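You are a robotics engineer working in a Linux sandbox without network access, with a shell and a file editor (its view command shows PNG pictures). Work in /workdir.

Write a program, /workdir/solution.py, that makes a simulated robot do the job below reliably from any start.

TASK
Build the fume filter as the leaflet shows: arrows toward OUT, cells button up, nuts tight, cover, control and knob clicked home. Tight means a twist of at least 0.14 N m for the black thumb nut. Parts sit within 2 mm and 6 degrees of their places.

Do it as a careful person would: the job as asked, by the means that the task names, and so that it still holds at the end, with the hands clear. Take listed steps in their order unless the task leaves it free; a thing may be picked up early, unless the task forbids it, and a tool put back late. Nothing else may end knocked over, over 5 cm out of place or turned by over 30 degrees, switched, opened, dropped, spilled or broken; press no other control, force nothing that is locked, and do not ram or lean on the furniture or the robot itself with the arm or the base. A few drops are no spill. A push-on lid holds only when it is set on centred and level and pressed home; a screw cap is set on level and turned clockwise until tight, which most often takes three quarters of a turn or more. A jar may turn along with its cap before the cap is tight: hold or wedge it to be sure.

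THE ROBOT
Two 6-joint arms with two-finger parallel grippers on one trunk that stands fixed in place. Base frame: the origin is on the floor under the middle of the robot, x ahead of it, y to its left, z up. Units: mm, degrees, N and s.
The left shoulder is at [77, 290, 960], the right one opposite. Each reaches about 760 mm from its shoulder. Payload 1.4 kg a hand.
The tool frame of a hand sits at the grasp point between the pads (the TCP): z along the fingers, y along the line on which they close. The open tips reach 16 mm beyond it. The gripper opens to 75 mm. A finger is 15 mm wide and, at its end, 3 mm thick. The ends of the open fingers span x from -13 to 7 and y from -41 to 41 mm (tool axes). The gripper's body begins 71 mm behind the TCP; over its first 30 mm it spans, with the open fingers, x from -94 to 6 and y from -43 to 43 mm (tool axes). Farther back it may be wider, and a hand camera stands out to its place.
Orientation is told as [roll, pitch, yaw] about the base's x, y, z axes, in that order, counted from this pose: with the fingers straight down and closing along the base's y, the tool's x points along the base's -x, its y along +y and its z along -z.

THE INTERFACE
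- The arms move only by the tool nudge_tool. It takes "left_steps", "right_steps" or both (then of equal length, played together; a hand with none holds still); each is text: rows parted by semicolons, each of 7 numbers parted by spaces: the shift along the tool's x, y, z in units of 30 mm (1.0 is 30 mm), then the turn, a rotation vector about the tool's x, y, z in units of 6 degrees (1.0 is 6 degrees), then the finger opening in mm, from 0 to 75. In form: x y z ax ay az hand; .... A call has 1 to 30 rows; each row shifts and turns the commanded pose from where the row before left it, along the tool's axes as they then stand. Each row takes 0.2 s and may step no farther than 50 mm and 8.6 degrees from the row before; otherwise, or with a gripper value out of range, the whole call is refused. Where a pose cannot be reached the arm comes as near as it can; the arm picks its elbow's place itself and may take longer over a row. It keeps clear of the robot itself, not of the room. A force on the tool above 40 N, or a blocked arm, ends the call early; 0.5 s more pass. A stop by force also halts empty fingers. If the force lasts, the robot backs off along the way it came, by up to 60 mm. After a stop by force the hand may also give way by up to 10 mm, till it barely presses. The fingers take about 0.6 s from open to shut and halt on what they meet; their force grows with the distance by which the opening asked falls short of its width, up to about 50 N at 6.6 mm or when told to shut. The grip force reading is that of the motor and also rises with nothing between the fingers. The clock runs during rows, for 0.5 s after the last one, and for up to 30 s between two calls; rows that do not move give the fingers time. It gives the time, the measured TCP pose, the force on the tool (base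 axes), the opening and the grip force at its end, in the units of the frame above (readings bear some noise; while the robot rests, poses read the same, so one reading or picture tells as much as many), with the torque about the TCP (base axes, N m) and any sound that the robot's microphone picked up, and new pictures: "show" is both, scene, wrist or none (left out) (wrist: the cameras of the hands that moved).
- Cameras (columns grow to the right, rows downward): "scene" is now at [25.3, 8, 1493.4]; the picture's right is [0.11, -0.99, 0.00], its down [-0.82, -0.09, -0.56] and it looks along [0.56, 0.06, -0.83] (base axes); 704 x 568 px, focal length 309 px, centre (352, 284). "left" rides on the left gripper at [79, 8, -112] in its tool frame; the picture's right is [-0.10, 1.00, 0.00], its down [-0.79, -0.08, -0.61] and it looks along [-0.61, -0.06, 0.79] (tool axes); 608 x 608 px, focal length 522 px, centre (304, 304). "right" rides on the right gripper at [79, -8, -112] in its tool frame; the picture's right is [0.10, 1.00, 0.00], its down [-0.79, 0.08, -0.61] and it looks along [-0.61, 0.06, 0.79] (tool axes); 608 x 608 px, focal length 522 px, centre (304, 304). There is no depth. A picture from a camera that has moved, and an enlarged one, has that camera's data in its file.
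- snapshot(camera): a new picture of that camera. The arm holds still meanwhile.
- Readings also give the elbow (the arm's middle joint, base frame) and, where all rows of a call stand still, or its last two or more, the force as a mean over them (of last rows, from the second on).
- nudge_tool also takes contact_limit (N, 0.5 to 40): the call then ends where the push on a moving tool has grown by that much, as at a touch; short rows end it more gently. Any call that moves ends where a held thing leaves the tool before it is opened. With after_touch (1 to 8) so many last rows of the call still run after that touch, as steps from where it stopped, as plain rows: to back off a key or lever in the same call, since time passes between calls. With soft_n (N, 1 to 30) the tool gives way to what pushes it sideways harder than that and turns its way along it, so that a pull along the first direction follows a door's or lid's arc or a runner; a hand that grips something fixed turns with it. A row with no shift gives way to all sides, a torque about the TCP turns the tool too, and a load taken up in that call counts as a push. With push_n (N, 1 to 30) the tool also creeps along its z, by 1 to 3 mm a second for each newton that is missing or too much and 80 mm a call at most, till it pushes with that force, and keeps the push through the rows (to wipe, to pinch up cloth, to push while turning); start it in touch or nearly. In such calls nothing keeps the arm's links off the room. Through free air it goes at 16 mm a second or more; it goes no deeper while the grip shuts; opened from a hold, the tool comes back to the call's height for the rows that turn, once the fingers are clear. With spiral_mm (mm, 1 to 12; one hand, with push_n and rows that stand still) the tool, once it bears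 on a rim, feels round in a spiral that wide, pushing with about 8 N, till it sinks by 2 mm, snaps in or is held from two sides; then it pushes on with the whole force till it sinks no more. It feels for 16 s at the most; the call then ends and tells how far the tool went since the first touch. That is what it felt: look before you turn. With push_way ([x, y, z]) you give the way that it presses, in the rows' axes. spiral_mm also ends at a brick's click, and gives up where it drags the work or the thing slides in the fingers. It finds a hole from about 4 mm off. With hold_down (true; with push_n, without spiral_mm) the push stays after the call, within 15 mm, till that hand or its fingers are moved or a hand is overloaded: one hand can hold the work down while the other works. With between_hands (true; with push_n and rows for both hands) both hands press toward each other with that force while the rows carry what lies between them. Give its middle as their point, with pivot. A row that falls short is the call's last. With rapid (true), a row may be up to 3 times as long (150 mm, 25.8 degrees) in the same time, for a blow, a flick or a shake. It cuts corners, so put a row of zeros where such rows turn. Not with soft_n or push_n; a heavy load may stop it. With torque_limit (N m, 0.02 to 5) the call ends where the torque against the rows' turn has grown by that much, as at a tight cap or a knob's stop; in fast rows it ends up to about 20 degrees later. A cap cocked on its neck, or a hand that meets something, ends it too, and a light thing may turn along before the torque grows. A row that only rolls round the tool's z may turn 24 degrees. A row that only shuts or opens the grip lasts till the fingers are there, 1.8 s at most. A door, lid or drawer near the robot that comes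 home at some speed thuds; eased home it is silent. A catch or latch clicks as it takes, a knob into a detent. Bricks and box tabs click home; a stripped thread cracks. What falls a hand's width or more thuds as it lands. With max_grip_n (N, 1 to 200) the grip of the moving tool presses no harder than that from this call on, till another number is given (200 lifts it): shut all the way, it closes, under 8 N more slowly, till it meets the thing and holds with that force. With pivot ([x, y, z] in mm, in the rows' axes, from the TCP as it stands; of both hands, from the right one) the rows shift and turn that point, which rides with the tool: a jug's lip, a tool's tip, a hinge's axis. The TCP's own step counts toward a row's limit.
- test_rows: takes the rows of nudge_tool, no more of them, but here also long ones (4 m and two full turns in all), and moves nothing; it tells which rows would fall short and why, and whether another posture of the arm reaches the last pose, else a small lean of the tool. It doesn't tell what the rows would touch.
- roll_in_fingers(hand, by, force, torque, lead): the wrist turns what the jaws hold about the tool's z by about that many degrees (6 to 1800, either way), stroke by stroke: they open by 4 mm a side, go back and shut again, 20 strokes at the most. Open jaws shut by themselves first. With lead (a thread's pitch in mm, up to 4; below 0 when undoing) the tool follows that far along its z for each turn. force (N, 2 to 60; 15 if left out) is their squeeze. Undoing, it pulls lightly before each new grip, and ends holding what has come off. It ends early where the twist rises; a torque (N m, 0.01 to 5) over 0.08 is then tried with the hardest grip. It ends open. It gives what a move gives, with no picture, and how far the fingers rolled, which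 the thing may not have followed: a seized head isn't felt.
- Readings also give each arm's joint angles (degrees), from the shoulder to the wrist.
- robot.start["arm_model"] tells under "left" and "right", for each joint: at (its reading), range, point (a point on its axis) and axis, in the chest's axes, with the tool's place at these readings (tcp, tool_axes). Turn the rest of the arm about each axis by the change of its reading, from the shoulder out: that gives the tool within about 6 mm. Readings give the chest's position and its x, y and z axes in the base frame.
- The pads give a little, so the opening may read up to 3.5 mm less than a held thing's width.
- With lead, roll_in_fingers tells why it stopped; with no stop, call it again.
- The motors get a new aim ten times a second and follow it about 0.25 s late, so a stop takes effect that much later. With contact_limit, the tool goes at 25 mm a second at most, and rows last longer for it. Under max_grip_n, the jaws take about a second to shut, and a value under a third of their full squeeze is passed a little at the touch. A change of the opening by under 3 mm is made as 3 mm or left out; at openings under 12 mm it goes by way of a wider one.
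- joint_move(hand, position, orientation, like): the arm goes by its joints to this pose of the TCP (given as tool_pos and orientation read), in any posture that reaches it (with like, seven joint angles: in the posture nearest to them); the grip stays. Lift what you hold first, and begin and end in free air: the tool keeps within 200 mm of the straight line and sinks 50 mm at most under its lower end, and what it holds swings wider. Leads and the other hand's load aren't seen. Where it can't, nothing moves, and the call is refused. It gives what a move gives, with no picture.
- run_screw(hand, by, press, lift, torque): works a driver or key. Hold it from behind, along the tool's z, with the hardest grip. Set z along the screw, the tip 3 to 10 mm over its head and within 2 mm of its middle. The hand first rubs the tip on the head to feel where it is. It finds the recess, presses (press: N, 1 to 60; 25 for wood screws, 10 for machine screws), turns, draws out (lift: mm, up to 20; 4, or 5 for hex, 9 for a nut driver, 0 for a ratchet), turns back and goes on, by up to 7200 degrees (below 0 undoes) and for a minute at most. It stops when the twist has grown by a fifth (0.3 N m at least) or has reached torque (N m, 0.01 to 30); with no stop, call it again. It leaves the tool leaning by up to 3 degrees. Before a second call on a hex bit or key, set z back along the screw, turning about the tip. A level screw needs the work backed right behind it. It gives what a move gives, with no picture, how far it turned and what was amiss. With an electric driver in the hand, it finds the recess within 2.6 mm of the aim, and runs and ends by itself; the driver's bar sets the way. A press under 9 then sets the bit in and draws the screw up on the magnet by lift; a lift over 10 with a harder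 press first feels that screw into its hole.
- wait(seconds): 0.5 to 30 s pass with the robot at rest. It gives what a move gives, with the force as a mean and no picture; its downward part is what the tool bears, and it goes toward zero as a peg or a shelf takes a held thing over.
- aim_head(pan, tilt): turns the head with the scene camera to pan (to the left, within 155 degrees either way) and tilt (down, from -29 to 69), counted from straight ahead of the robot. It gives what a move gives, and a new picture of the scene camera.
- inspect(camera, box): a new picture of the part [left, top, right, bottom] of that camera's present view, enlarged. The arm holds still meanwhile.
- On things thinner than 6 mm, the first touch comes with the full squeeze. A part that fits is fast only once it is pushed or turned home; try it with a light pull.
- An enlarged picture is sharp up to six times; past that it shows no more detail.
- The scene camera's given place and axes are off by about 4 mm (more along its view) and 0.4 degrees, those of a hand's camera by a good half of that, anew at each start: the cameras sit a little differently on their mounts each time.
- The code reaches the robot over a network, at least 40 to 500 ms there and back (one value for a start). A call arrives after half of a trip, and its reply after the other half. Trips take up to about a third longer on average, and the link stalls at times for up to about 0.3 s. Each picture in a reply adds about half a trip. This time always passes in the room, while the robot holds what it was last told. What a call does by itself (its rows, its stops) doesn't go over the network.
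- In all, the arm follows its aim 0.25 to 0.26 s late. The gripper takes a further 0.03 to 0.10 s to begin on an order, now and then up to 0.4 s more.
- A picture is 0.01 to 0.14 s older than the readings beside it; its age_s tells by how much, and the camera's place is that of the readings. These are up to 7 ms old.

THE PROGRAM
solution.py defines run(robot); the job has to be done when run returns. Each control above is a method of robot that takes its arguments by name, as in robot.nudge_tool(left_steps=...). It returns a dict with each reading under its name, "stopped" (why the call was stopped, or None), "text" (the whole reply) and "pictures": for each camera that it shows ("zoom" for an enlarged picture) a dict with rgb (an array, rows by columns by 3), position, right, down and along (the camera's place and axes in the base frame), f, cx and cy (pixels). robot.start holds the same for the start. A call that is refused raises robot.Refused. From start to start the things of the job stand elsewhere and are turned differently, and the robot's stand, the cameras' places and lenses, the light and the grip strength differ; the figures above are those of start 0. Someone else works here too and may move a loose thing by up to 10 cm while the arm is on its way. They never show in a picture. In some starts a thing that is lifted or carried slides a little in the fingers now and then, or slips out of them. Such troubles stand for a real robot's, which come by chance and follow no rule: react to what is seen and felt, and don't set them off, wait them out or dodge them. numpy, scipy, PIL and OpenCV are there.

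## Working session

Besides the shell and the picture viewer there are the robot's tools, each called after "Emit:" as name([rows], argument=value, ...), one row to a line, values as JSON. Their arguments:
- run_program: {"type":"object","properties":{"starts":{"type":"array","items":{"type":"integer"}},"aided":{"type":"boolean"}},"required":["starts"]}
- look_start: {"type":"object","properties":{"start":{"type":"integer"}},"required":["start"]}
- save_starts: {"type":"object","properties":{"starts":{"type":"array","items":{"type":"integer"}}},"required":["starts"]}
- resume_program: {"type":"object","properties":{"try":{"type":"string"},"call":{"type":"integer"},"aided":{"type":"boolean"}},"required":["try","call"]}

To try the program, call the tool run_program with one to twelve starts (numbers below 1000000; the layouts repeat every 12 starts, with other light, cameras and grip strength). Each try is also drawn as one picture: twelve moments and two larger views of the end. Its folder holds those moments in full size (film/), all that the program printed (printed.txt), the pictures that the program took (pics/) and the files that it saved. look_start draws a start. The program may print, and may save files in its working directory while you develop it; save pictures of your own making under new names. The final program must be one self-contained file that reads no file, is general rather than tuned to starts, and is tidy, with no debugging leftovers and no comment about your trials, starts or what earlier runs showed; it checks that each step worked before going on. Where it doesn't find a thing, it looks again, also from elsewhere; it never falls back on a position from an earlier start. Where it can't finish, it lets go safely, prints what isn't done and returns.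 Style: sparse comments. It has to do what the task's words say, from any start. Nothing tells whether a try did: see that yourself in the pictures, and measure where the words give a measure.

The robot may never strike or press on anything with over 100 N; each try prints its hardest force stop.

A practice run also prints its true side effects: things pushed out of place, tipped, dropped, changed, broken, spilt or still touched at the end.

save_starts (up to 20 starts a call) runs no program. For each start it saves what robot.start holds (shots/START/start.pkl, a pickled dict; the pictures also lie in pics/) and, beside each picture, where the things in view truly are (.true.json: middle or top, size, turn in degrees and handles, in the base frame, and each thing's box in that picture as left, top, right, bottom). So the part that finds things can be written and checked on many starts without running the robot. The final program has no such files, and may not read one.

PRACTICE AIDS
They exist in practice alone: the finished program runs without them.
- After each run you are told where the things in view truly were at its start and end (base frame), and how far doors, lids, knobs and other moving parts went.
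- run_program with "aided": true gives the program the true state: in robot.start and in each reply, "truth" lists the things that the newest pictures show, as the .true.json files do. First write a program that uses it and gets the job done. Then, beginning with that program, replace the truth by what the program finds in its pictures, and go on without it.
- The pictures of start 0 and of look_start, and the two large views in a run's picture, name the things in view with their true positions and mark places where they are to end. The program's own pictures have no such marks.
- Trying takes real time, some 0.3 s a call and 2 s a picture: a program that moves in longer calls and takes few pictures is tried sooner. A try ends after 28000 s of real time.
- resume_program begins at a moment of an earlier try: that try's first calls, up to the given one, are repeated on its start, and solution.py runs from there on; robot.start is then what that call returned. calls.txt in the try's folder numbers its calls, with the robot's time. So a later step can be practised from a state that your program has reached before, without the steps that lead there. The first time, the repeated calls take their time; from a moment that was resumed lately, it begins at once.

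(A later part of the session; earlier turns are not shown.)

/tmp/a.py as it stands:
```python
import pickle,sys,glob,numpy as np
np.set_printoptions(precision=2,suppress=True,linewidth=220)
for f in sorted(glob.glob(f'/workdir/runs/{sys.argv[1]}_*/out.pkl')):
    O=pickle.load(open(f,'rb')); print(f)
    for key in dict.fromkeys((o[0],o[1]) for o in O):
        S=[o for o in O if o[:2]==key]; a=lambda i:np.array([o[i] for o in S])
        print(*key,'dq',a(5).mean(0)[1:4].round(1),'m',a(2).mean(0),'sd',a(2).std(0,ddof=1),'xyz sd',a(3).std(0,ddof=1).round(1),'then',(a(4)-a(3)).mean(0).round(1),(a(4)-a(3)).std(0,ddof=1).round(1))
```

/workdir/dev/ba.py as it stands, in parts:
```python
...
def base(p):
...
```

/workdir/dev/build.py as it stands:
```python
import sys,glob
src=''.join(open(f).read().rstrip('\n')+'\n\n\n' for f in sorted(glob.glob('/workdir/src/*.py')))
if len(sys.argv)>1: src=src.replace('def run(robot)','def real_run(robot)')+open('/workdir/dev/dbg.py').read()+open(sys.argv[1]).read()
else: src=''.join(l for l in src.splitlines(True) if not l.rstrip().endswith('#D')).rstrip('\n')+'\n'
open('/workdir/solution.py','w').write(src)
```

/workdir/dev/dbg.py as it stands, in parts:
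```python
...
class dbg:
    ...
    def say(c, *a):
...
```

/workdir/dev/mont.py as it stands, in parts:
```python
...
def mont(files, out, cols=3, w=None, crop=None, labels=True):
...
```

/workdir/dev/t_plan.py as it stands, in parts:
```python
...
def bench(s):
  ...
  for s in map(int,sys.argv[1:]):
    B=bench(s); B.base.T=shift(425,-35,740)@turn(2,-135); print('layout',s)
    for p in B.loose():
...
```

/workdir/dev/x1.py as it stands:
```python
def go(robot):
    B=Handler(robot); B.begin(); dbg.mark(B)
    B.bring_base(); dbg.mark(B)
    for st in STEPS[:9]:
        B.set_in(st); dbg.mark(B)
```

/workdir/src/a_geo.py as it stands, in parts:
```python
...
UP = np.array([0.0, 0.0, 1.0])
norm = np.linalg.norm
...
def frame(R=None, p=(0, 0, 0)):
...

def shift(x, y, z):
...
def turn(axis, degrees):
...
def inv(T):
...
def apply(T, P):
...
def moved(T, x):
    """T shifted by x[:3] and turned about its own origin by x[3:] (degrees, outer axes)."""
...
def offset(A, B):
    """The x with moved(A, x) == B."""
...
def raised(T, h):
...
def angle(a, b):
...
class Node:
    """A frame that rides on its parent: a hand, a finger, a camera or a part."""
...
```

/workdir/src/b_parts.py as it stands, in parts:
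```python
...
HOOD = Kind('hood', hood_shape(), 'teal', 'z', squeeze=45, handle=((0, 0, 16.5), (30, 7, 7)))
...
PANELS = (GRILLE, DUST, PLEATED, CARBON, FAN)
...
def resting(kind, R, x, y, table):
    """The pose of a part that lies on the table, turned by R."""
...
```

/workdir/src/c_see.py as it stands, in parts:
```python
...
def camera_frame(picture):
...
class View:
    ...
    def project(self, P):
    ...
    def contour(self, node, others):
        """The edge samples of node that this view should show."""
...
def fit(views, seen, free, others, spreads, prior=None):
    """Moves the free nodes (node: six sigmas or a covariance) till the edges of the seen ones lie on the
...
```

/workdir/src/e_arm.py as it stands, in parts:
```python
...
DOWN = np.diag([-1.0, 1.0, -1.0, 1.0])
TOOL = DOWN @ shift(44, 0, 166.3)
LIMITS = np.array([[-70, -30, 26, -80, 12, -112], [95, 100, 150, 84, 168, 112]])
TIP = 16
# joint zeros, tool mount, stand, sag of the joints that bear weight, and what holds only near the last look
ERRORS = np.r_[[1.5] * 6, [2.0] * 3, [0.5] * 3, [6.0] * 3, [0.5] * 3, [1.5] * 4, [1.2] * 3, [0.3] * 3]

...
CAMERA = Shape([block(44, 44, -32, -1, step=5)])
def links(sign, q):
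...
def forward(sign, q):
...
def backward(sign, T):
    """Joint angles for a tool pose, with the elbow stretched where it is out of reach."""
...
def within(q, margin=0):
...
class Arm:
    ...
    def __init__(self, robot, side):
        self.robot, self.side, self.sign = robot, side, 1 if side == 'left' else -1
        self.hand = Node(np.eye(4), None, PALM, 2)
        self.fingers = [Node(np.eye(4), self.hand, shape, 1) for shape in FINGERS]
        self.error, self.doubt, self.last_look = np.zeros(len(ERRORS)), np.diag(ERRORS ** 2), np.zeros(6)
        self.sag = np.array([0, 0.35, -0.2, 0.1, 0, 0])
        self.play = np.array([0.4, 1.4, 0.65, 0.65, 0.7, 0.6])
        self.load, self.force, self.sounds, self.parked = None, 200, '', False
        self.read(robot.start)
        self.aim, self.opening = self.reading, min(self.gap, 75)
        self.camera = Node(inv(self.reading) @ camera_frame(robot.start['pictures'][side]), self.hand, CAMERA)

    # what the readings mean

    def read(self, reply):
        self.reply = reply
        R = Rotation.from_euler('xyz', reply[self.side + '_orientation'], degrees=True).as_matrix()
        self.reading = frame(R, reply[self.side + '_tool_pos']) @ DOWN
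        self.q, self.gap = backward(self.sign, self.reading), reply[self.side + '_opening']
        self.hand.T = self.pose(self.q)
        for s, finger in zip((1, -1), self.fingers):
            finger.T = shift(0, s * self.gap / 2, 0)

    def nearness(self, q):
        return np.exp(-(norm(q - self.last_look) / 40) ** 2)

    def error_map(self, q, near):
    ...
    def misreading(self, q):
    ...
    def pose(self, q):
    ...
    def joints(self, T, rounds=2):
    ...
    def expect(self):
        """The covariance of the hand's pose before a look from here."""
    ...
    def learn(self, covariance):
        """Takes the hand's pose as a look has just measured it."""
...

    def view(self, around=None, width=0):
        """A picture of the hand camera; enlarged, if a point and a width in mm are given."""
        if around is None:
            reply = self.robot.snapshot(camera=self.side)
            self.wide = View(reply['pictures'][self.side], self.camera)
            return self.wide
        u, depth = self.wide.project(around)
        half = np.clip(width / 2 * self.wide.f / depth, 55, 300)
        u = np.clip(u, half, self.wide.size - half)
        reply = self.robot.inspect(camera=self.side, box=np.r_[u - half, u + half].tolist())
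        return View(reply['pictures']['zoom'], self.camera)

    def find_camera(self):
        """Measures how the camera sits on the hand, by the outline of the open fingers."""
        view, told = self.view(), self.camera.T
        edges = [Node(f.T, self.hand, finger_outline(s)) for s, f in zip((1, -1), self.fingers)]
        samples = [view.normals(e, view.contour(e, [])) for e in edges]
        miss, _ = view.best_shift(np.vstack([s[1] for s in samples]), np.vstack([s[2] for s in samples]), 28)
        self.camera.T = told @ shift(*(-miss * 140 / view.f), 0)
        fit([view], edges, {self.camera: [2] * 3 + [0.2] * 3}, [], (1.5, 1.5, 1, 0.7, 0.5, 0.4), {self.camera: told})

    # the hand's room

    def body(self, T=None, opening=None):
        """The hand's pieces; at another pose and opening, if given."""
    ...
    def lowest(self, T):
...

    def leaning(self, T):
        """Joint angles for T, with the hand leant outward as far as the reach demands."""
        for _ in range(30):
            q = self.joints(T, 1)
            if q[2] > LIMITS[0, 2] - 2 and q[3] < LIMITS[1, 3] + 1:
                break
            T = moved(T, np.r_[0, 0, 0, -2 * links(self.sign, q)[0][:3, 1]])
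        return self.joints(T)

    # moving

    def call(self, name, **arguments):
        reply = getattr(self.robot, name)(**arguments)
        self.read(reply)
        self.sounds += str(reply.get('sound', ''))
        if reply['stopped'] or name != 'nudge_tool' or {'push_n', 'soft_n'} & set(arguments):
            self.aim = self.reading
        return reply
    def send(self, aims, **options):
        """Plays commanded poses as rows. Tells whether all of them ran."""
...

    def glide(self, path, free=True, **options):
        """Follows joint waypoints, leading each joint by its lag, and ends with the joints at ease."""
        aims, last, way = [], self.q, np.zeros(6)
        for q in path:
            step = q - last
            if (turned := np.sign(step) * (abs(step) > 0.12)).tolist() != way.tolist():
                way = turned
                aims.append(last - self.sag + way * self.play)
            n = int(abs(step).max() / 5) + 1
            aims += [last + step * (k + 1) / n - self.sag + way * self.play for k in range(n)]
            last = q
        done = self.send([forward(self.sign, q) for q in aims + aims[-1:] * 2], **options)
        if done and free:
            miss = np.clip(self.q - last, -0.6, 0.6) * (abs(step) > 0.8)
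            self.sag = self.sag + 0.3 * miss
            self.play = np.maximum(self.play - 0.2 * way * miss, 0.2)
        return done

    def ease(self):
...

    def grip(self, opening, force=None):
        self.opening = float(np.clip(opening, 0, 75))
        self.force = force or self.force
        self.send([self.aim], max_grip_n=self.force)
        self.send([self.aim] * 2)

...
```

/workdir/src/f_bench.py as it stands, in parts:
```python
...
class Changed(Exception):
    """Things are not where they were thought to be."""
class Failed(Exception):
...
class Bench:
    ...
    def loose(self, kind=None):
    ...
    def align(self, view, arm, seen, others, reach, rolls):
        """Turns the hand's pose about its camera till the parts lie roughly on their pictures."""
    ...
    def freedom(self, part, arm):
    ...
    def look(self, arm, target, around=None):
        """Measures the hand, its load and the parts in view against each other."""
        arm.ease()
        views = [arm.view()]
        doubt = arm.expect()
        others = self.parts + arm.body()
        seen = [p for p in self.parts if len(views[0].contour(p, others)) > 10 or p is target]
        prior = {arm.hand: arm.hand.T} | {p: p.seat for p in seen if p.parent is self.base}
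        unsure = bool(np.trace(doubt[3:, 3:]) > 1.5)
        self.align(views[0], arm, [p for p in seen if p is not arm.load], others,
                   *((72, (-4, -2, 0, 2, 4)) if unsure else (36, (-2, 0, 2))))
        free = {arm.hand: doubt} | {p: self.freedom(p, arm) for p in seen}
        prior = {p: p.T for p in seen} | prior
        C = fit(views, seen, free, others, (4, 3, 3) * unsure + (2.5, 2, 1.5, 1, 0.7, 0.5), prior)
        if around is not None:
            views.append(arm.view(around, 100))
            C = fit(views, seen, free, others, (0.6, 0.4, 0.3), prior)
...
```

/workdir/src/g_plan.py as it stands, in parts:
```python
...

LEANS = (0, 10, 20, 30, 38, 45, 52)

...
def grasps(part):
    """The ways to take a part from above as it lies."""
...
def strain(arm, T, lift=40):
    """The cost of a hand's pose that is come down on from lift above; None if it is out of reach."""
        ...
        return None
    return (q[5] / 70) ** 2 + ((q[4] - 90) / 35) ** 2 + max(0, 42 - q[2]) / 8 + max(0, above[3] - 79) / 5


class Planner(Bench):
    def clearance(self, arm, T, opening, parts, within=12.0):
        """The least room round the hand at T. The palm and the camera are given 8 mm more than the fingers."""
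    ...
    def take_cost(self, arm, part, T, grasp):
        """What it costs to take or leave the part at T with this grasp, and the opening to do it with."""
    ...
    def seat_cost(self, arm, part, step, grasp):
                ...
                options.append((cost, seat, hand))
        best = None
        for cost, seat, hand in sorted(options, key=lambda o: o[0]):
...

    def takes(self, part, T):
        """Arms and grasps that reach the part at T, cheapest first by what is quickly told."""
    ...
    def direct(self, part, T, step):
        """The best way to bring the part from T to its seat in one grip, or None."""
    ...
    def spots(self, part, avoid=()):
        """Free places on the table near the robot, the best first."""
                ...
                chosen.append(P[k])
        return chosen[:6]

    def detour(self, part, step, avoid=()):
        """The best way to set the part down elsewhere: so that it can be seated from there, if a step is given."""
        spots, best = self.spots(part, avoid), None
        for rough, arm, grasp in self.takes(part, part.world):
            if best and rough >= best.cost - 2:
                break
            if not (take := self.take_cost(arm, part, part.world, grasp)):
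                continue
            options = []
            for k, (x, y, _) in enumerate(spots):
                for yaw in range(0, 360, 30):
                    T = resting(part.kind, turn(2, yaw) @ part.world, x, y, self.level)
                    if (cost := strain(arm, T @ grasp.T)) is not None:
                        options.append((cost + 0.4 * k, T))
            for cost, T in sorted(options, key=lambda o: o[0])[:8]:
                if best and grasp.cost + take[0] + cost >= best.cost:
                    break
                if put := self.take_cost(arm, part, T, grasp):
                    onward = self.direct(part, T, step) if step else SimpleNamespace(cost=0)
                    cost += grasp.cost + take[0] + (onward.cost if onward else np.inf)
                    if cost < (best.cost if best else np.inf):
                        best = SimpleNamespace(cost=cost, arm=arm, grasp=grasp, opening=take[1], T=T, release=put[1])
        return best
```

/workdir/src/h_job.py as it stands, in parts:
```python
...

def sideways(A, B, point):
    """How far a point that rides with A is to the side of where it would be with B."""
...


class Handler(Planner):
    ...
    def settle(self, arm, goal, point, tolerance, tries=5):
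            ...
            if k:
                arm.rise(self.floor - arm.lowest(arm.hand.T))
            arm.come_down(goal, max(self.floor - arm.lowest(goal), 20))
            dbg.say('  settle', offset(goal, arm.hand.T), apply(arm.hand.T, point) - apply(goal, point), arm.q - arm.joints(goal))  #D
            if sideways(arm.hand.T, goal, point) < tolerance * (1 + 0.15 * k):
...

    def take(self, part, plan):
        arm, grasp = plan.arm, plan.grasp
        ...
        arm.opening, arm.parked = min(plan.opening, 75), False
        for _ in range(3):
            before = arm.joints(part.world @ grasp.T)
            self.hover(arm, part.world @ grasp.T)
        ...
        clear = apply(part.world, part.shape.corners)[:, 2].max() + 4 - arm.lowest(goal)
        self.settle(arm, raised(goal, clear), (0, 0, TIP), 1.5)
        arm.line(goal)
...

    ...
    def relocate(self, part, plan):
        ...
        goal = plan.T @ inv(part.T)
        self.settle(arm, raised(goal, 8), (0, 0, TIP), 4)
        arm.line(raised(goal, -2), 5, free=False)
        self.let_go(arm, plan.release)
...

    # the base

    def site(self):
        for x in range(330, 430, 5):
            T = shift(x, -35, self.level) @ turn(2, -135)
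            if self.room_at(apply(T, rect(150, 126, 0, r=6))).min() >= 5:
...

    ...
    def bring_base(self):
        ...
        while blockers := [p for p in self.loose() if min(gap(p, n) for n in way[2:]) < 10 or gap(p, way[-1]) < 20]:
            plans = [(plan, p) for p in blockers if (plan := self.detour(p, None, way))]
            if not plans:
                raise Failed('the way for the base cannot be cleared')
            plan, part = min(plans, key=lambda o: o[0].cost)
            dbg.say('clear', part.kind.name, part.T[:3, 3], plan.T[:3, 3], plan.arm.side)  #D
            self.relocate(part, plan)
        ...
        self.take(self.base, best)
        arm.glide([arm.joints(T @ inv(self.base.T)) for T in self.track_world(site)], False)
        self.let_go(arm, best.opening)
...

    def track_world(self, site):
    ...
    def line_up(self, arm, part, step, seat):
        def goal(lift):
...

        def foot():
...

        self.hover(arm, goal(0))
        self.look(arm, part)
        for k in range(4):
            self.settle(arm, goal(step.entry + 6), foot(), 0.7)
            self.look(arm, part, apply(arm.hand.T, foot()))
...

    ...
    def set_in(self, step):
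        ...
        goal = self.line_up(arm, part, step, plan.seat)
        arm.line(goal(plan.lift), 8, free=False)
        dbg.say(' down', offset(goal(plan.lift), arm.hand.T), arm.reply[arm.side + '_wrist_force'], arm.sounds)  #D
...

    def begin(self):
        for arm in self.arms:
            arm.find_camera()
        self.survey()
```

```bash
cd /workdir; python /tmp/a.py 018; cat runs/018*/log.txt | head
```

```text
/workdir/runs/018_start0/out.pkl
lean25 A dq [ 2.3  3.1 -5.4] m [-0.24 -0.12  0.04  0.3   0.17  0.12] sd [0.13 0.12 0.26 0.2  0.11 0.2 ] xyz sd [0.7 1.1 0.8] then [ 0.7 -0.   1.2] [0.7 0.3 0.7]
lean25 B dq [ 2.3  3.1 -5.4] m [-0.17  0.11  0.58  0.01  0.2   0.12] sd [0.09 0.2  0.34 0.19 0.08 0.09] xyz sd [1.1 0.7 0.6] then [2.9 0.1 5.2] [1.2 0.3 1.2]
lean25 C dq [ 2.3  3.  -5.4] m [-0.27 -0.36  0.39  0.03  0.13  0.05] sd [0.11 0.11 0.23 0.16 0.19 0.1 ] xyz sd [0.6 0.6 0.8] then [ 0.8 -0.   1. ] [0.4 0.4 0.8]
lean25 D dq [ 2.4  3.  -5.4] m [-0.32 -0.46  0.59 -0.1   0.13  0.12] sd [0.14 0.21 0.42 0.37 0.15 0.16] xyz sd [0.8 1.1 0.7] then [ 0.4 -0.1  0.4] [0.6 0.4 0.8]
lean25 E dq [ 2.3  3.1 -5.4] m [-0.2  -0.28  0.4  -0.06  0.03  0.09] sd [0.13 0.24 0.4  0.25 0.14 0.07] xyz sd [1.3 1.1 0.9] then [0.5 0.1 0.6] [1.  0.3 1.2]
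lean25 F dq [  4.    7.1 -11.1] m [-0.31 -0.14  0.58 -0.13 -0.02  0.15] sd [0.09 0.24 0.5  0.39 0.07 0.14] xyz sd [0.9 0.8 1.1] then [1.6 0.1 3. ] [0.6 0.4 0.5]
vert A dq [ 2.1  3.  -5.1] m [-0.23 -0.5   0.78 -0.46  0.    0.26] sd [0.09 0.33 0.59 0.32 0.06 0.13] xyz sd [1.  0.7 0.4] then [ 0.6 -0.   0.4] [0.2 0.2 0.6]
vert B dq [ 2.1  3.  -5.1] m [-0.28  0.09  0.61 -0.26  0.05  0.2 ] sd [0.1  0.39 0.73 0.52 0.05 0.13] xyz sd [0.9 0.8 1.2] then [2.6 0.1 4. ] [1.3 0.1 1.1]
vert C dq [ 2.2  2.9 -5.1] m [-0.34 -0.34  0.56 -0.28 -0.1   0.04] sd [0.05 0.19 0.25 0.18 0.12 0.07] xyz sd [0.5 0.5 0.7] then [0.8 0.  0.8] [0.8 0.3 1. ]
vert D dq [ 2.1  3.1 -5.2] m [-0.31 -0.37  0.68 -0.42  0.03  0.15] sd [0.08 0.27 0.47 0.36 0.07 0.17] xyz sd [0.7 0.7 0.9] then [0.8 0.1 0.9] [0.6 0.4 1.2]
vert E dq [ 2.1  3.  -5.1] m [-0.24 -0.43  0.66 -0.47  0.01  0.09] sd [0.05 0.14 0.37 0.31 0.11 0.07] xyz sd [0.7 0.5 1.2] then [0.2 0.  0.4] [0.4 0.2 0.7]
vert F dq [  3.5   7.3 -10.8] m [-0.25 -0.01  0.43 -0.18 -0.03  0.09] sd [0.1  0.33 0.61 0.37 0.12 0.14] xyz sd [0.9 0.8 0.6] then [1.1 0.2 2.2] [0.6 0.3 0.8]
/workdir/runs/018_start1/out.pkl
lean25 A dq [ 2.3  3.1 -5.4] m [-0.33 -0.14  0.33 -0.19 -0.18 -0.16] sd [0.06 0.24 0.31 0.19 0.13 0.09] xyz sd [0.7 0.3 1.2] then [0.4 0.2 0.8] [0.7 0.3 0.8]
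lean25 B dq [ 2.3  3.1 -5.4] m [-0.36  0.33  0.36 -0.07 -0.18 -0.16] sd [0.12 0.24 0.58 0.42 0.24 0.18] xyz sd [1.2 0.6 1.4] then [ 1.8 -0.1  4.6] [0.7 0.2 0.9]
lean25 C dq [ 2.3  3.  -5.4] m [-0.41 -0.2   0.5  -0.31 -0.14 -0.21] sd [0.07 0.11 0.25 0.25 0.1  0.08] xyz sd [0.4 0.6 0.9] then [ 0.1 -0.1  0.6] [0.4 0.1 0.7]
lean25 D dq [ 2.4  3.  -5.4] m [-0.42 -0.14  0.38 -0.15 -0.09 -0.18] sd [0.08 0.22 0.41 0.32 0.15 0.13] xyz sd [0.6 0.6 0.5] then [0.2 0.3 0.3] [0.4 0.2 0.8]
lean25 E dq [ 2.3  3.1 -5.4] m [-0.27 -0.15  0.51 -0.33 -0.05 -0.11] sd [0.07 0.15 0.27 0.18 0.1  0.08] xyz sd [0.6 0.6 0.6] then [0.4 0.  0.8] [0.7 0.3 0.9]
lean25 F dq [  4.    7.1 -11.1] m [-0.46 -0.02  0.69 -0.36 -0.2  -0.14] sd [0.09 0.2  0.25 0.15 0.15 0.09] xyz sd [0.6 0.5 1. ] then [1.3 0.  3. ] [0.3 0.5 1.2]
vert A dq [ 2.1  3.  -5.1] m [-0.33 -0.31  0.93 -0.79 -0.18 -0.03] sd [0.08 0.11 0.2  0.14 0.05 0.15] xyz sd [0.5 0.7 0.2] then [ 0.8 -0.   1. ] [0.4 0.2 0.3]
vert B dq [ 2.1  3.  -5.1] m [-0.4  -0.15  1.38 -0.82 -0.13 -0.12] sd [0.1  0.35 0.6  0.37 0.16 0.2 ] xyz sd [1.5 1.2 1. ] then [ 2.2 -0.3  3.4] [0.7 0.5 1.1]
vert C dq [ 2.2  2.9 -5.1] m [-0.46 -0.45  0.94 -0.72 -0.21 -0.16] sd [0.08 0.3  0.44 0.3  0.08 0.21] xyz sd [0.4 0.7 0.6] then [0.7 0.1 0.3] [0.4 0.3 1.2]
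vert D dq [ 2.1  3.1 -5.2] m [-0.43 -0.16  0.56 -0.56 -0.15 -0.11] sd [0.12 0.17 0.39 0.22 0.12 0.14] xyz sd [1.3 1.  1. ] then [ 0.3 -0.   0.8] [0.6 0.1 1.2]
vert E dq [ 2.1  3.  -5.1] m [-0.33 -0.32  0.87 -0.77 -0.09 -0.12] sd [0.08 0.23 0.36 0.2  0.08 0.11] xyz sd [0.5 0.6 0.9] then [ 0.5 -0.1  0.7] [0.3 0.3 0.7]
vert F dq [  3.5   7.3 -10.8] m [-0.39 -0.04  1.03 -0.79 -0.16 -0.11] sd [0.09 0.28 0.62 0.44 0.1  0.14] xyz sd [0.9 0.9 0.8] then [2.2 0.2 2.8] [0.3 0.3 0.5]cat: 'runs/018*/log.txt': No such file or directory
```

```bash
cd /workdir
python - <<'E'
s=open('/workdir/src/e_arm.py').read()
a=s.index("    def leaning(self, T):"); b=s.index("    # moving")
s=s[:a]+'''    def leaning(self, T, elbow=34):
        """Joint angles for T, with the hand leant outward as far as the reach demands."""
        q = self.joints(T)
        T = moved(T, -self.misreading(q))
        axis = np.r_[0, 0, 0, -links(self.sign, q)[0][:3, 1]]
        low, high = 0, 45
        while (q[2] < elbow or q[3] > LIMITS[1, 3] or low) and high - low > 0.02:
            q = backward(self.sign, moved(T, axis * (lean := (low + high) / 2)))
            low, high = (lean, high) if q[2] < elbow or q[3] > LIMITS[1, 3] else (max(low, 1e-6), lean)
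        return q

'''+s[b:]
a=s.index("    def glide(self"); b=s.index("    def grip(self")
s=s[:a]+'''    def lag(self, q, way):
        """Where the joints come to rest beside their command, after moving that way."""
        weights = np.array([np.exp(-(norm(q - at) / 25) ** 2) + 0.04 for at, _ in self.landings])
        return SAG - way * PLAY + weights @ np.array([miss for _, miss in self.landings]) / weights.sum()

    def leads(self, start, path, way, pace=5):
        """Commands that take the joints from start along the path; they jump the play where a joint turns back."""
        aims = []
        for q in path:
            step = q - start
            if (turned := np.sign(step) * (abs(step) > 0.06)).tolist() != way.tolist():
                way = turned
                aims.append(start - self.lag(start, way))
            n = int(abs(step).max() / pace) + 1
            aims += [start + step * (k + 1) / n - self.lag(q, way) for k in range(n)]
            start = q
        return aims

    def follow(self, aims, **options):
        return self.send([forward(self.sign, q) for q in aims + aims[-1:] * 2], **options)

    def glide(self, path, pace=5, **options):
        return self.follow(self.leads(self.q, path, np.full(6, np.nan), pace), **options)

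    def line(self, T, pace=8, **options):
        start, elbow = self.hand.T, min(self.q[2] - 0.5, self.joints(T)[2] - 0.5, 34)
        x = offset(start, T)
        n = int(max(norm(x[:3]) / pace, norm(x[3:]) / 4)) + 1
        return self.glide([self.leaning(moved(start, x * (k + 1) / n), max(elbow, 26)) for k in range(n)], **options)

    def rise(self, h):
        return self.line(raised(self.hand.T, h), 12)

    def travel(self, T, floor):
        """Goes over to T with nothing of the hand or its load lower than floor on the way."""
        def aloft(A):
            return raised(A, max(floor - self.lowest(A), 0))

        if (h := floor - self.lowest(self.hand.T)) > 4:
            self.rise(h)
        start, end = self.q, self.leaning(aloft(T))
        n = int(abs(end - start).max() / 14) + 1
        self.glide([self.leaning(aloft(self.pose(start + (end - start) * (k + 1) / n))) for k in range(n)], 7)

    def come_down(self, T, drop, clear=True):
        """Comes straight down on T. Each joint first takes up its play, so that it lands the same each time."""
        n = int(np.ceil(drop / 8))
        elbow = np.clip(self.joints(T)[2] - 3, 26, 34)
        path = np.array([self.leaning(raised(T, drop * k / n), elbow) for k in range(n, -1, -1)])
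        way = np.array([-1, 1, 1 if path[-1, 2] > path[-2, 2] else -1, -1, -1, -1])
        start = path[0] - 2 * way
        aims = self.leads(self.q, [start], np.zeros(6)) + [q - self.lag(path[-1], way) for q in (start, *path)]
        if self.follow(aims) and clear:
            self.landings.append((self.q, np.clip(self.q - aims[-1] - SAG + way * PLAY, -1.5, 1.5)))

'''+s[b:]
s=s.replace("""        self.sag = np.array([0, 0.35, -0.2, 0.1, 0, 0])
        self.play = np.array([0.4, 1.4, 0.65, 0.65, 0.7, 0.6])
""","""        self.landings = [(np.zeros(6), np.zeros(6))] * 4
""")
s=s.replace("TIP = 16\n","TIP = 16\nSAG, PLAY = np.array([0, 0.35, -0.2, 0.1, 0, 0]), np.array([0.4, 1.4, 0.65, 0.65, 0.7, 0.6])\n")
s=s.replace("LIMITS = np.array([[-70, -30, 26,","LIMITS = np.array([[-70, -30, 30,")
a=s.index("    def read(self, reply):"); b=s.index("    def nearness")
s=s[:a]+'''    def read(self, reply):
        self.reply, self.gap = reply, reply[self.side + '_opening']
        R = Rotation.from_euler('xyz', reply[self.side + '_orientation'], degrees=True).as_matrix()
        self.stand_at(frame(R, reply[self.side + '_tool_pos']) @ DOWN)
        for s, finger in zip((1, -1), self.fingers):
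            finger.T = shift(0, s * self.gap / 2, 0)

    def stand_at(self, reading):
        self.reading, self.q = reading, backward(self.sign, reading)
        self.hand.T = self.pose(self.q)

'''+s[b:]
a=s.index("    def view(self"); b=s.index("        edges = [Node(f.T")
s=s[:a]+'''    def view(self, around=None, width=0):
        """A picture of the hand camera; enlarged, if a point and a width in mm are given."""
        if around is None:
            picture = self.robot.snapshot(camera=self.side)['pictures'][self.side]
            self.wide = View(picture, self.camera)
        else:
            u, depth = self.wide.project(around)
            half = np.clip(width / 2 * self.wide.f / depth, 55, 300)
            u = np.clip(u, half, self.wide.size - half)
            picture = self.robot.inspect(camera=self.side, box=np.r_[u - half, u + half].tolist())['pictures']['zoom']
        self.stand_at(camera_frame(picture) @ inv(self.mount))
        return self.wide if around is None else View(picture, self.camera)

    def wake(self):
        """Brings the command into line with the readings, and measures how the camera sits on the hand."""
        place, way = self.reply[self.side + '_tool_pos'], self.reply[self.side + '_orientation']
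        self.robot.joint_move(hand=self.side, position=place, orientation=way)
        self.grip(75)
        picture = self.call('nudge_tool', show='wrist', **{self.side + '_steps': '0 0 0 0 0 0 75'})['pictures'][self.side]
        self.mount = self.camera.T = told = inv(self.reading) @ camera_frame(picture)
        view = View(picture, self.camera)
'''+s[b:]
s=s.replace("""        self.camera = Node(inv(self.reading) @ camera_frame(robot.start['pictures'][side]), self.hand, CAMERA)
""","""        self.mount = inv(self.reading) @ camera_frame(robot.start['pictures'][side])
        self.camera = Node(self.mount, self.hand, CAMERA)
""")
open('/workdir/src/e_arm.py','w').write(s)

s=open('/workdir/src/f_bench.py').read()
a=s.index("        arm.ease()")
s=s[:a]+'''        view = arm.view()
        doubt = arm.expect()
        others = self.parts + arm.body()
        seen = [p for p in self.parts if len(view.contour(p, others)) > 10 or p is target]
        prior = {n: n.T for n in seen + [arm.hand]} | {p: p.seat for p in seen if p.parent is self.base}
        unsure = bool(np.trace(doubt[3:, 3:]) > 1.5)
        self.align(view, arm, [p for p in seen if p is not arm.load], others,
                   *((72, (-4, -2, 0, 2, 4)) if unsure else (36, (-2, 0, 2))))
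        free = {arm.hand: doubt} | {p: self.freedom(p, arm) for p in seen}
        C = fit([view], seen, free, others, (4, 3, 3) * unsure + (2.5, 2, 1.5, 1, 0.7, 0.5), prior)
        support = {p: view.support(p, others) for p in seen}
        dbg.look(self, arm, [view], seen, others, support, prior)  #D
        if support[target][0] < 0.35:
            for node, T in prior.items():
                node.T = T
            raise Changed(f'the {target.kind.name} is not where it was')
        arm.learn(C[arm.hand])
        if around is not None:
            view = arm.view(around, 100)
            prior = {n: n.T for n in seen + [arm.hand]}  #D
            C = fit([view], seen, C, others, (0.6, 0.4, 0.3))
            dbg.look(self, arm, [view], seen, others, {target: view.support(target, others)}, prior)  #D
            arm.learn(C[arm.hand])
'''
open('/workdir/src/f_bench.py','w').write(s)

s=open('/workdir/src/g_plan.py').read()
s=s.replace("max(0, 42 - q[2]) / 8 + max(0, above[3] - 79) / 5","(max(0, 65 - above[2]) / 16) ** 2 + max(0, above[3] - 76) / 5")
open('/workdir/src/g_plan.py','w').write(s)
s=open('/workdir/src/h_job.py').read()
s=s.replace(", 5, free=False)",", 5)").replace(", 8, free=False)",")").replace("self.track_world(site)], False)","self.track_world(site)])").replace("arm.find_camera()","arm.wake()")
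s=s.replace("shift(x, -35, self.level)","shift(x, -45, self.level)")
s=s.replace("offset(goal, arm.hand.T), apply(arm.hand.T, point) - apply(goal, point), arm.q - arm.joints(goal))","apply(arm.hand.T, point) - apply(goal, point), arm.q - arm.joints(goal), arm.q.round(0))")
open('/workdir/src/h_job.py','w').write(s)
E
python dev/build.py dev/x1.py; sed -i 's/shift(425,-35,740)/shift(425,-45,740)/' dev/t_plan.py; python dev/t_plan.py 0 | cut -c1-150;  python dev/mont.py /tmp/m.png 3 500 runs/017_start0/l_0070.jpg runs/017_start0/l_0152.jpg runs/017_start0/l_0155.jpg; python - <<'E'
import sys; sys.path.insert(0,'/workdir/dev')
from mont import mont
from PIL import Image
import numpy as np
a=np.array(Image.open('/workdir/runs/017_start0/l_0105.jpg'))
mont([a[:,:608],a[:,608:],np.array(Image.open('/workdir/runs/017_start0/l_0155.jpg'))],'/tmp/m.png',3)
E
```

```text
layout 0
 clear speed control ('right', array([ 440., -335.])) 0.3s
  grille           [443. 383.] l c1.8 lean20 w10 o28 lift0.0 [37. 53. 67. 39. 87. -8.]  0.2s
   grille [691. 122.] NO WAY
  dust filter      [397. 202.] l c2.2 lean20 w12 o30 lift13.5 [38. 53. 68. 39. 88. -6.]  0.3s
  pleated filter   [569. 238.] l c1.8 lean20 w24 o42 lift13.5 [41. 52. 69. 38. 89. -4.]  0.1s
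  carbon cartridge [483. 264.] l c1.7 lean20 w15 o33 lift13.5 [43. 52. 70. 38. 89. -1.]  0.3s
  carbon cartridge [561. 144.] l c2.0 lean20 w15 o33 lift13.5 [46. 52. 70. 38. 90.  1.]  0.1s
  fan              [566. 301.] l c1.8 lean20 w20 o38 lift13.5 [48. 52. 70. 38. 91.  3.]  0.1s
  cell             [376.  69.] r c1.5 lean10 w18 o36 lift0.0 [41. 53. 71. 46. 89. -4.]  3.3s
  cell             [508. 199.] l c1.8 lean0 w18 o36 lift0.0 [32. 57. 66. 57. 90. 62.]  1.2s
  cell cover       [ 431. -197.] r c2.3 lean10 w27 o45 lift0.0 [41. 56. 64. 50. 89. -4.]  0.3s
  speed control    [ 440. -335.] r c3.0 lean20 w24 o42 lift0.0 [ 40.  33. 113.  15.  88.  -5.]  0.2s
   hood [ 627. -223.] NO WAY
  damper ring      [ 515. -175.] r c4.3 lean0 w18 o36 lift0.0 [ 33.  54.  63.  63.  90. -57.]  5.8s
  damper ring      [ 512. -137.] r c4.1 lean0 w18 o36 lift0.0 [36. 53. 65. 62. 90. 36.]  2.7s
  thumb nut        [ 442. -256.] r c1.6 lean0 w22 o40 lift0.0 [ 33.  54.  61.  65.  90. -57.]  1.5s
  thumb nut        [ 557. -337.] r c3.1 lean0 w22 o40 lift0.0 [36. 52. 64. 64. 90. 36.]  0.6s
  knob             [ 380. -400.] r c1.2 lean0 w20 o38 lift0.0 [ 46.  42.  91.  46.  90. -59.]  0.9s
```

View /tmp/m.png

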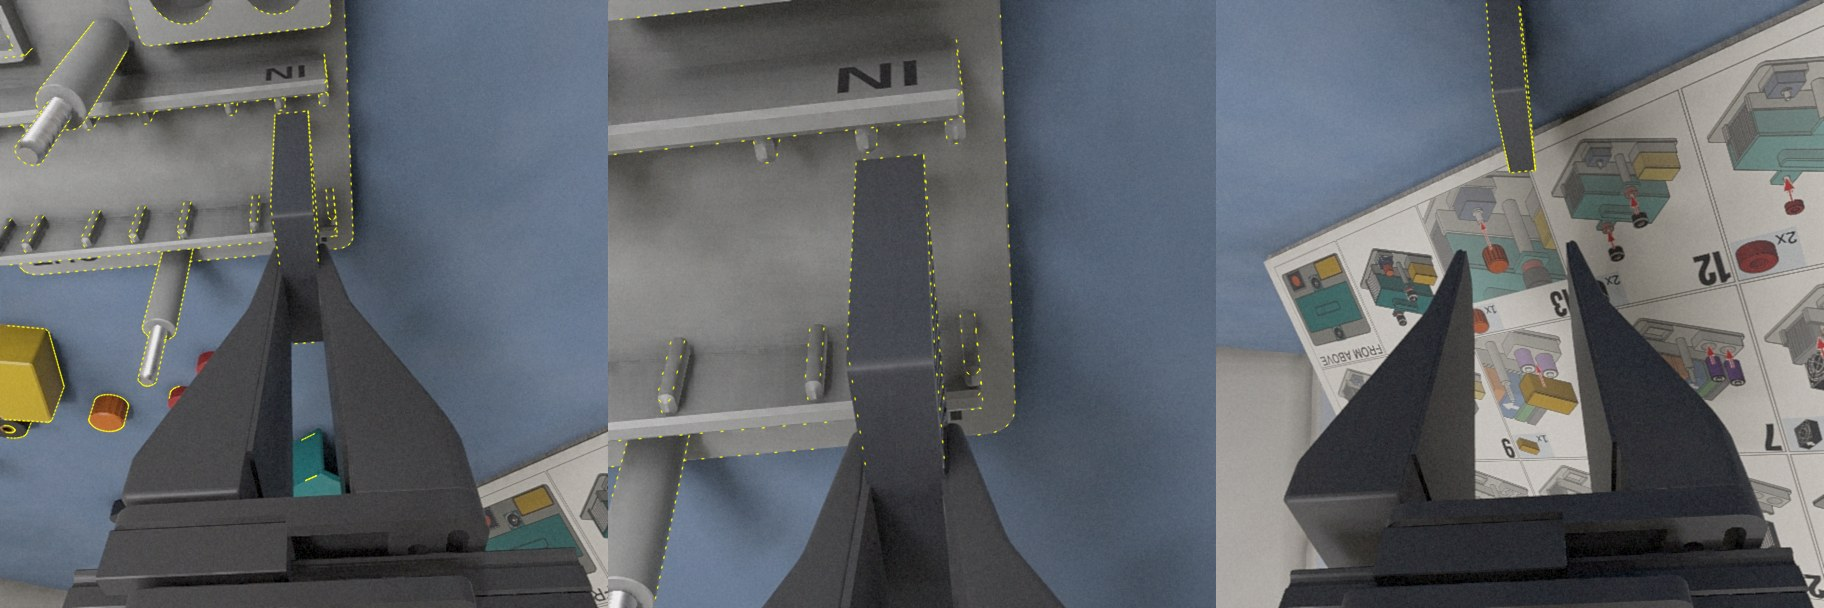

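```bash
cd /workdir; cat > /tmp/t.py <<'E'
import sys; sys.argv=sys.argv[:1]
__name__='x'; exec(open('/workdir/dev/t_plan.py').read())
for s in range(12):
    B=bench(s); B.base.T=shift(425,-45,740)@turn(2,-135)
    for p in B.loose():
        if np.hypot(p.T[0,3]-60,abs(p.T[1,3])-300)<600 and p.kind is not HOOD: continue
        o=[]
        for g in grasps(p):
            for a in B.arms:
                H=p.T@g.T; q=a.joints(H,0); qa=a.joints(raised(H,40),0)
                if q[2]>30 and within(q): o.append((round(angle(H[:3,2],-UP)),a.side[0],int(g.width),round(q[2]),round(qa[2]),round(B.clearance(a,H,g.width+10,[x for x in B.parts if x is not p])),round(B.clearance(a,H,g.width+12,[p]))))
        best={}
        for t in o:
            if t[:3] not in best or t[3]>best[t[:3]][3]: best[t[:3]]=t
        print(s,p.kind.name[:5],p.T[:2,3],*[' %d%s w%d J3 %d/%d c%d/%d;'%t for t in sorted(best.values())[:4]])
E
python /tmp/t.py
```

```text
0 grill [691. 122.]  38l w10 J3 35/27 c12/6;  45l w10 J3 57/54 c-1/6;  52l w10 J3 70/68 c-20/6;
0 hood [ 627. -223.]  30r w60 J3 62/58 c12/4;  38r w60 J3 78/75 c12/4;  45r w60 J3 88/86 c12/4;  52r w60 J3 97/96 c2/4;
1 grill [728. 240.]  52l w10 J3 51/49 c-20/6;
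1 hood [ 634. -168.]  30r w60 J3 53/49 c12/4;  38r w60 J3 72/69 c12/4;  45r w60 J3 83/81 c12/4;  52r w60 J3 93/92 c0/4;
2 carbo [669. 209.]  30l w15 J3 39/30 c11/6;  38l w15 J3 61/57 c10/6;  45l w15 J3 74/71 c9/6;  52l w15 J3 83/82 c7/6;
2 grill [650. 163.]  30l w10 J3 54/49 c12/6;  38l w10 J3 72/69 c12/6;  45l w10 J3 84/82 c12/6;  52l w10 J3 93/92 c12/6;
2 hood [ 621. -162.]  30r w60 J3 57/53 c12/4;  38r w60 J3 73/71 c12/4;  45r w60 J3 84/82 c12/4;  52r w60 J3 93/92 c9/4;
3 carbo [679. 191.]  38l w15 J3 57/53 c12/6;  45l w15 J3 71/68 c12/6;  52l w15 J3 81/80 c-1/6;
3 grill [677. 147.]  38l w10 J3 55/51 c12/6;  45l w10 J3 70/67 c12/6;  52l w10 J3 81/79 c9/6;
3 hood [ 720. -197.]  45r w60 J3 39/35 c12/4;  52r w60 J3 58/56 c12/4;
4 fan [676. 247.]  30l w20 J3 44/37 c12/6;  38l w20 J3 65/62 c12/6;  45l w20 J3 78/76 c2/6;  52l w20 J3 88/86 c1/6;
4 hood [ 646. -138.]  30r w60 J3 37/27 c12/4;  38r w60 J3 61/58 c12/4;  45r w60 J3 75/72 c12/4;  52r w60 J3 85/84 c12/4;
5 fan [666. 181.]  30l w20 J3 33/17 c12/6;  38l w20 J3 57/54 c12/6;  45l w20 J3 70/68 c12/6;  52l w20 J3 80/79 c-2/6;
5 grill [735. 252.]  52l w10 J3 48/45 c-5/6;
5 hood [ 692. -213.]  38r w60 J3 40/34 c12/4;  45r w60 J3 59/57 c12/4;  52r w60 J3 72/71 c12/4;
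6 carbo [686. 193.]  38l w15 J3 36/27 c12/6;  45l w15 J3 54/51 c1/6;  52l w15 J3 66/64 c-18/6;
6 grill [692. 268.]  38l w10 J3 52/48 c10/6;  45l w10 J3 67/64 c-1/6;  52l w10 J3 78/76 c-9/6;
6 hood [ 725. -200.]  45r w60 J3 35/29 c12/4;  52r w60 J3 55/54 c12/4;
7 hood [ 668. -189.]  38r w60 J3 53/49 c12/4;  45r w60 J3 68/66 c12/4;  52r w60 J3 79/77 c12/4;
8 hood [ 606. -205.]  20r w60 J3 46/39 c12/4;  30r w60 J3 71/67 c12/4;  38r w60 J3 85/82 c12/4;  45r w60 J3 94/93 c12/4;
9 hood [ 672. -253.]  38r w60 J3 55/51 c12/4;  45r w60 J3 70/67 c12/4;  52r w60 J3 80/79 c12/4;
10 grill [679. 137.]  38l w10 J3 51/47 c12/6;  45l w10 J3 67/65 c12/6;  52l w10 J3 78/77 c12/6;
10 hood [ 642. -186.]  30r w60 J3 45/39 c12/4;  38r w60 J3 65/62 c12/4;  45r w60 J3 77/75 c12/4;  52r w60 J3 86/85 c12/4;
11 fan [646. 162.]  30l w20 J3 55/50 c12/6;  38l w20 J3 73/70 c12/6;  45l w20 J3 84/82 c1/6;  52l w20 J3 93/92 c-19/6;
11 grill [691. 238.]  38l w10 J3 56/52 c12/6;  45l w10 J3 70/68 c5/6;  52l w10 J3 81/80 c3/6;
11 hood [ 647. -264.]  30r w60 J3 41/33 c12/4;  38r w14 J3 46/40 c12/4;  38r w60 J3 60/57 c12/4;  45r w14 J3 56/52 c12/4;
```

```bash
cd /workdir; python - <<'E'
s=open('/workdir/src/g_plan.py').read()
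s=s.replace("LEANS = (0, 10, 20, 30, 38, 45, 52)","LEANS = (0, 10, 20, 30, 36, 41, 45, 49, 53)")
s=s.replace("        return chosen[:6]","        return chosen[:10]")
a=s.index("    def detour(")
s=s[:a]+'''    def detour(self, part, step, avoid=()):
        """The best way to set the part down elsewhere: so that it can be seated from there, if a step is given."""
        places = [(0.3 * k, resting(part.kind, turn(2, yaw) @ part.world, x, y, self.level))
                  for k, (x, y, _) in enumerate(self.spots(part, avoid)) for yaw in range(0, 360, 30)]
        onward, best, tried = {}, None, 0
        for rough, arm, grasp in self.takes(part, part.world):
            if best and (rough >= best.cost - 2 or tried > 5):
                break
            if not (take := self.take_cost(arm, part, part.world, grasp)):
                continue
            tried += 1
            options = [(grasp.cost + take[0] + rank + cost, k) for k, (rank, T) in enumerate(places)
                       if (cost := strain(arm, T @ grasp.T)) is not None]
            for cost, k in sorted(options)[:25]:
                if best and cost >= best.cost - 2:
                    break
                T = places[k][1]
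                if put := self.take_cost(arm, part, T, grasp):
                    if step and k not in onward:
                        onward[k] = getattr(self.direct(part, T, step), 'cost', np.inf)
                    cost += onward.get(k, 2)
                    if cost < (best.cost if best else np.inf):
                        best = SimpleNamespace(cost=cost, arm=arm, grasp=grasp, opening=take[1], T=T, release=put[1])
        return best

    def obstacles(self, part):
        """The fewest loose parts that keep a hand from this one, and the room which that hand needs."""
        fixed = [p for p in self.parts if p not in self.loose() and p is not part]
        options = []
        for rough, arm, grasp in self.takes(part, part.world)[:40]:
            hand = part.world @ grasp.T
            if self.clearance(arm, hand, grasp.width + 12, fixed) > 3:
                found = [p for p in self.loose() if p is not part
                         and self.clearance(arm, hand, grasp.width + 12, [p]) < 5]
                if found:
                    options.append((rough + 4 * len(found), found, arm.body(hand, grasp.width + 12)))
        return min(options, key=lambda o: o[0])[1:] if options else ([], [])
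'''
open('/workdir/src/g_plan.py','w').write(s)

s=open('/workdir/src/h_job.py').read()
a=s.index("def sideways"); b=s.index("    def take(self")
s=s[:a]+'''def astray(A, B, point, slack):
    """How far a point that rides with the hand at A is to the side of its place at B, in shares of the slack
    along and across the fingers' pads."""
    d, across = apply(A, point) - apply(B, point), B[:3, 1]
    return np.hypot(d @ np.cross(UP, across) / slack[0], d @ across / slack[1])


class Handler(Planner):
    def hover(self, arm, T):
        """Goes to the nearest free place behind T, from where the camera looks at it."""
        arm.travel(T @ shift(0, 0, min(self.floor - arm.lowest(T), 1e3) / T[2, 2]), self.floor)

    def settle(self, arm, goal, point, slack, tries=5):
        """Comes down on goal from free air, again and again till the point lands within the slack."""
        for k in range(tries):
            drop = max(self.floor - arm.lowest(goal), 24)
            if k or norm(arm.hand.T[:2, 3] - goal[:2, 3]) > 15:
                arm.travel(goal, self.floor)
            arm.come_down(goal, drop)
            dbg.say('  settle', apply(arm.hand.T, point) - apply(goal, point), astray(arm.hand.T, goal, point, slack), arm.q - arm.joints(goal), arm.q.round(0))  #D
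            if astray(arm.hand.T, goal, point, slack) < 1 + 0.15 * k:
                return True
        return False

'''+s[b:]
s=s.replace("min(self.floor - arm.lowest(T), 1e3)","max(self.floor - arm.lowest(T), 0)")
s=s.replace("(0, 0, TIP), 1.5)","(0, 0, TIP), (2 if part.kind.is_round else 3.5, 1.8))").replace("(0, 0, TIP), 4)","(0, 0, TIP), (6, 6))")
s=s.replace("self.settle(arm, goal(step.entry + 6), foot(), 0.7)","self.settle(arm, goal(step.entry + 4), foot(), slack)").replace("step.entry + 6","step.entry + 4")
s=s.replace("        self.hover(arm, goal(0))\n","        slack = (1.4, 0.7) if part.kind in PANELS else (0.8, 0.8)\n        self.hover(arm, goal(0))\n")
s=s.replace("if sideways(arm.hand.T, goal(step.entry + 4), foot()) < 0.9 + 0.15 * k and","if astray(arm.hand.T, goal(step.entry + 4), foot(), slack) < 1.2 + 0.2 * k and")
s=s.replace("            arm.rise(self.floor - arm.lowest(arm.hand.T))\n        return goal","            arm.travel(goal(0), self.floor)\n        return goal")
s=s.replace("""        for _ in range(3):
            plans = [(plan, p) for p in self.loose(step.kind) if (plan := self.direct""","""        for _ in range(6):
            plans = [(plan, p) for p in self.loose(step.kind) if (plan := self.direct""")
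s=s.replace("""            if not plans:
                raise Failed(f'the {step.kind.name} cannot be reached')
""","""            if not plans:
                self.unblock(self.loose(step.kind)[0])
                continue
""")
s=s.replace("""    # the base
""","""    def unblock(self, part, avoid=(), depth=0):
        \"\"\"Moves one of the parts that keep the hands from this one.\"\"\"
        found, room = self.obstacles(part)
        if not found or depth > 2:
            raise Failed(f'the {part.kind.name} cannot be reached')
        self.move_aside(found, list(avoid) + room, depth + 1)

    def move_aside(self, parts, avoid, depth=0):
        plans = [(plan, p) for p in parts if (plan := self.detour(p, None, avoid))]
        if not plans:
            return self.unblock(parts[0], avoid, depth)
        plan, part = min(plans, key=lambda o: o[0].cost)
        dbg.say('aside', part.kind.name, part.T[:3, 3], plan.T[:3, 3], plan.arm.side)  #D
        self.relocate(part, plan)

    # the base
""")
a=s.index("            plans = [(plan, p) for p in blockers"); b=s.index("        best = None")
s=s[:a]+"            self.move_aside(blockers, way)\n"+s[b:]
open('/workdir/src/h_job.py','w').write(s)
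E
python dev/t_plan.py 0 | cut -c1-170 | grep -i "hood\|gril"; python dev/build.py dev/x1.py
```

```text
  grille           [443. 383.] l c1.8 lean20 w10 o28 lift0.0 [37. 53. 67. 39. 87. -8.]  0.3s
  grille           [691. 122.] l c7.4 lean41 w10 o28 lift0.0 [ 51.  35. 109.  -5.  94.   5.]  0.1s
   hood [ 627. -223.] NO WAY
```

Emit:
run_program(starts=[0], aided=true)

```text
start 0: the program ran to its end; ended at 512 s after 250 calls; force stops 0; side effects: none; picture: runs/019_start0/film.png
truly, at the start (base frame, mm): filter base middle [560.0, -7.0, 780.0], turned -68.0 degrees; filter grille middle [443.0, 383.0, 765.0], turned -81.0 degrees; dust filter middle [397.0, 202.0, 765.0], turned -67.0 degrees; pleated filter middle [569.0, 238.0, 765.0], turned -84.0 degrees; carbon cartridge middle [483.0, 264.0, 765.0], turned -98.0 degrees; carbon cartridge middle [561.0, 144.0, 765.0], turned -89.0 degrees; filter fan middle [566.0, 301.0, 765.0], turned -94.0 degrees; filter grille middle [691.0, 122.0, 765.0], turned -123.0 degrees; filter hood middle [627.0, -223.0, 764.0], turned -95.0 degrees; damper ring middle [512.0, -137.0, 744.0], turned -92.0 degrees; battery cell middle [508.0, 199.0, 758.0], turned -125.0 degrees; damper ring middle [515.0, -175.0, 744.0], turned -91.0 degrees; battery cell middle [376.0, 69.0, 758.0], turned -62.0 degrees; black thumb nut middle [442.0, -256.0, 747.0], turned -81.0 degrees; black thumb nut middle [557.0, -337.0, 747.0], turned -113.0 degrees; cell cover middle [431.0, -197.0, 752.0], turned -59.0 degrees
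truly, at the end (base frame, mm): filter base middle [428.0, -44.0, 780.0], turned -135.0 degrees; filter grille middle [477.0, -10.0, 771.0], turned -135.0 degrees; dust filter middle [467.0, -19.0, 771.0], turned -135.0 degrees; pleated filter middle [444.0, -42.0, 778.0], turned 45.0 degrees; carbon cartridge middle [484.0, 265.0, 765.0], turned -99.0 degrees; carbon cartridge middle [561.0, 144.0, 765.0], turned -89.0 degrees; filter grille middle [393.0, -93.0, 771.0], turned -135.0 degrees; filter hood middle [627.0, -223.0, 764.0], turned -95.0 degrees; damper ring middle [512.0, -137.0, 744.0], turned -92.0 degrees; battery cell middle [508.0, 199.0, 758.0], turned -125.0 degrees; damper ring middle [515.0, -175.0, 744.0], turned -91.0 degrees; battery cell middle [376.0, 69.0, 758.0], turned -62.0 degrees; black thumb nut middle [442.0, -256.0, 747.0], turned -81.0 degrees; black thumb nut middle [557.0, -337.0, 747.0], turned -113.0 degrees; cell cover middle [431.0, -197.0, 752.0], turned -59.0 degrees; speed control middle [434.0, -330.0, 755.0], turned -176.0 degrees
elf.line_up(arm, part, step, plan.seat)
  File "solution.py", line 1286, in line_up
    self.look(arm, part)
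    ~~~~~~~~~^^^^^^^^^^^
  File "solution.py", line 967, in look
    raise Changed(f'the {target.kind.name} is not where it was')
<run_path>.Changed: the carbon cartridge is not where it was
```

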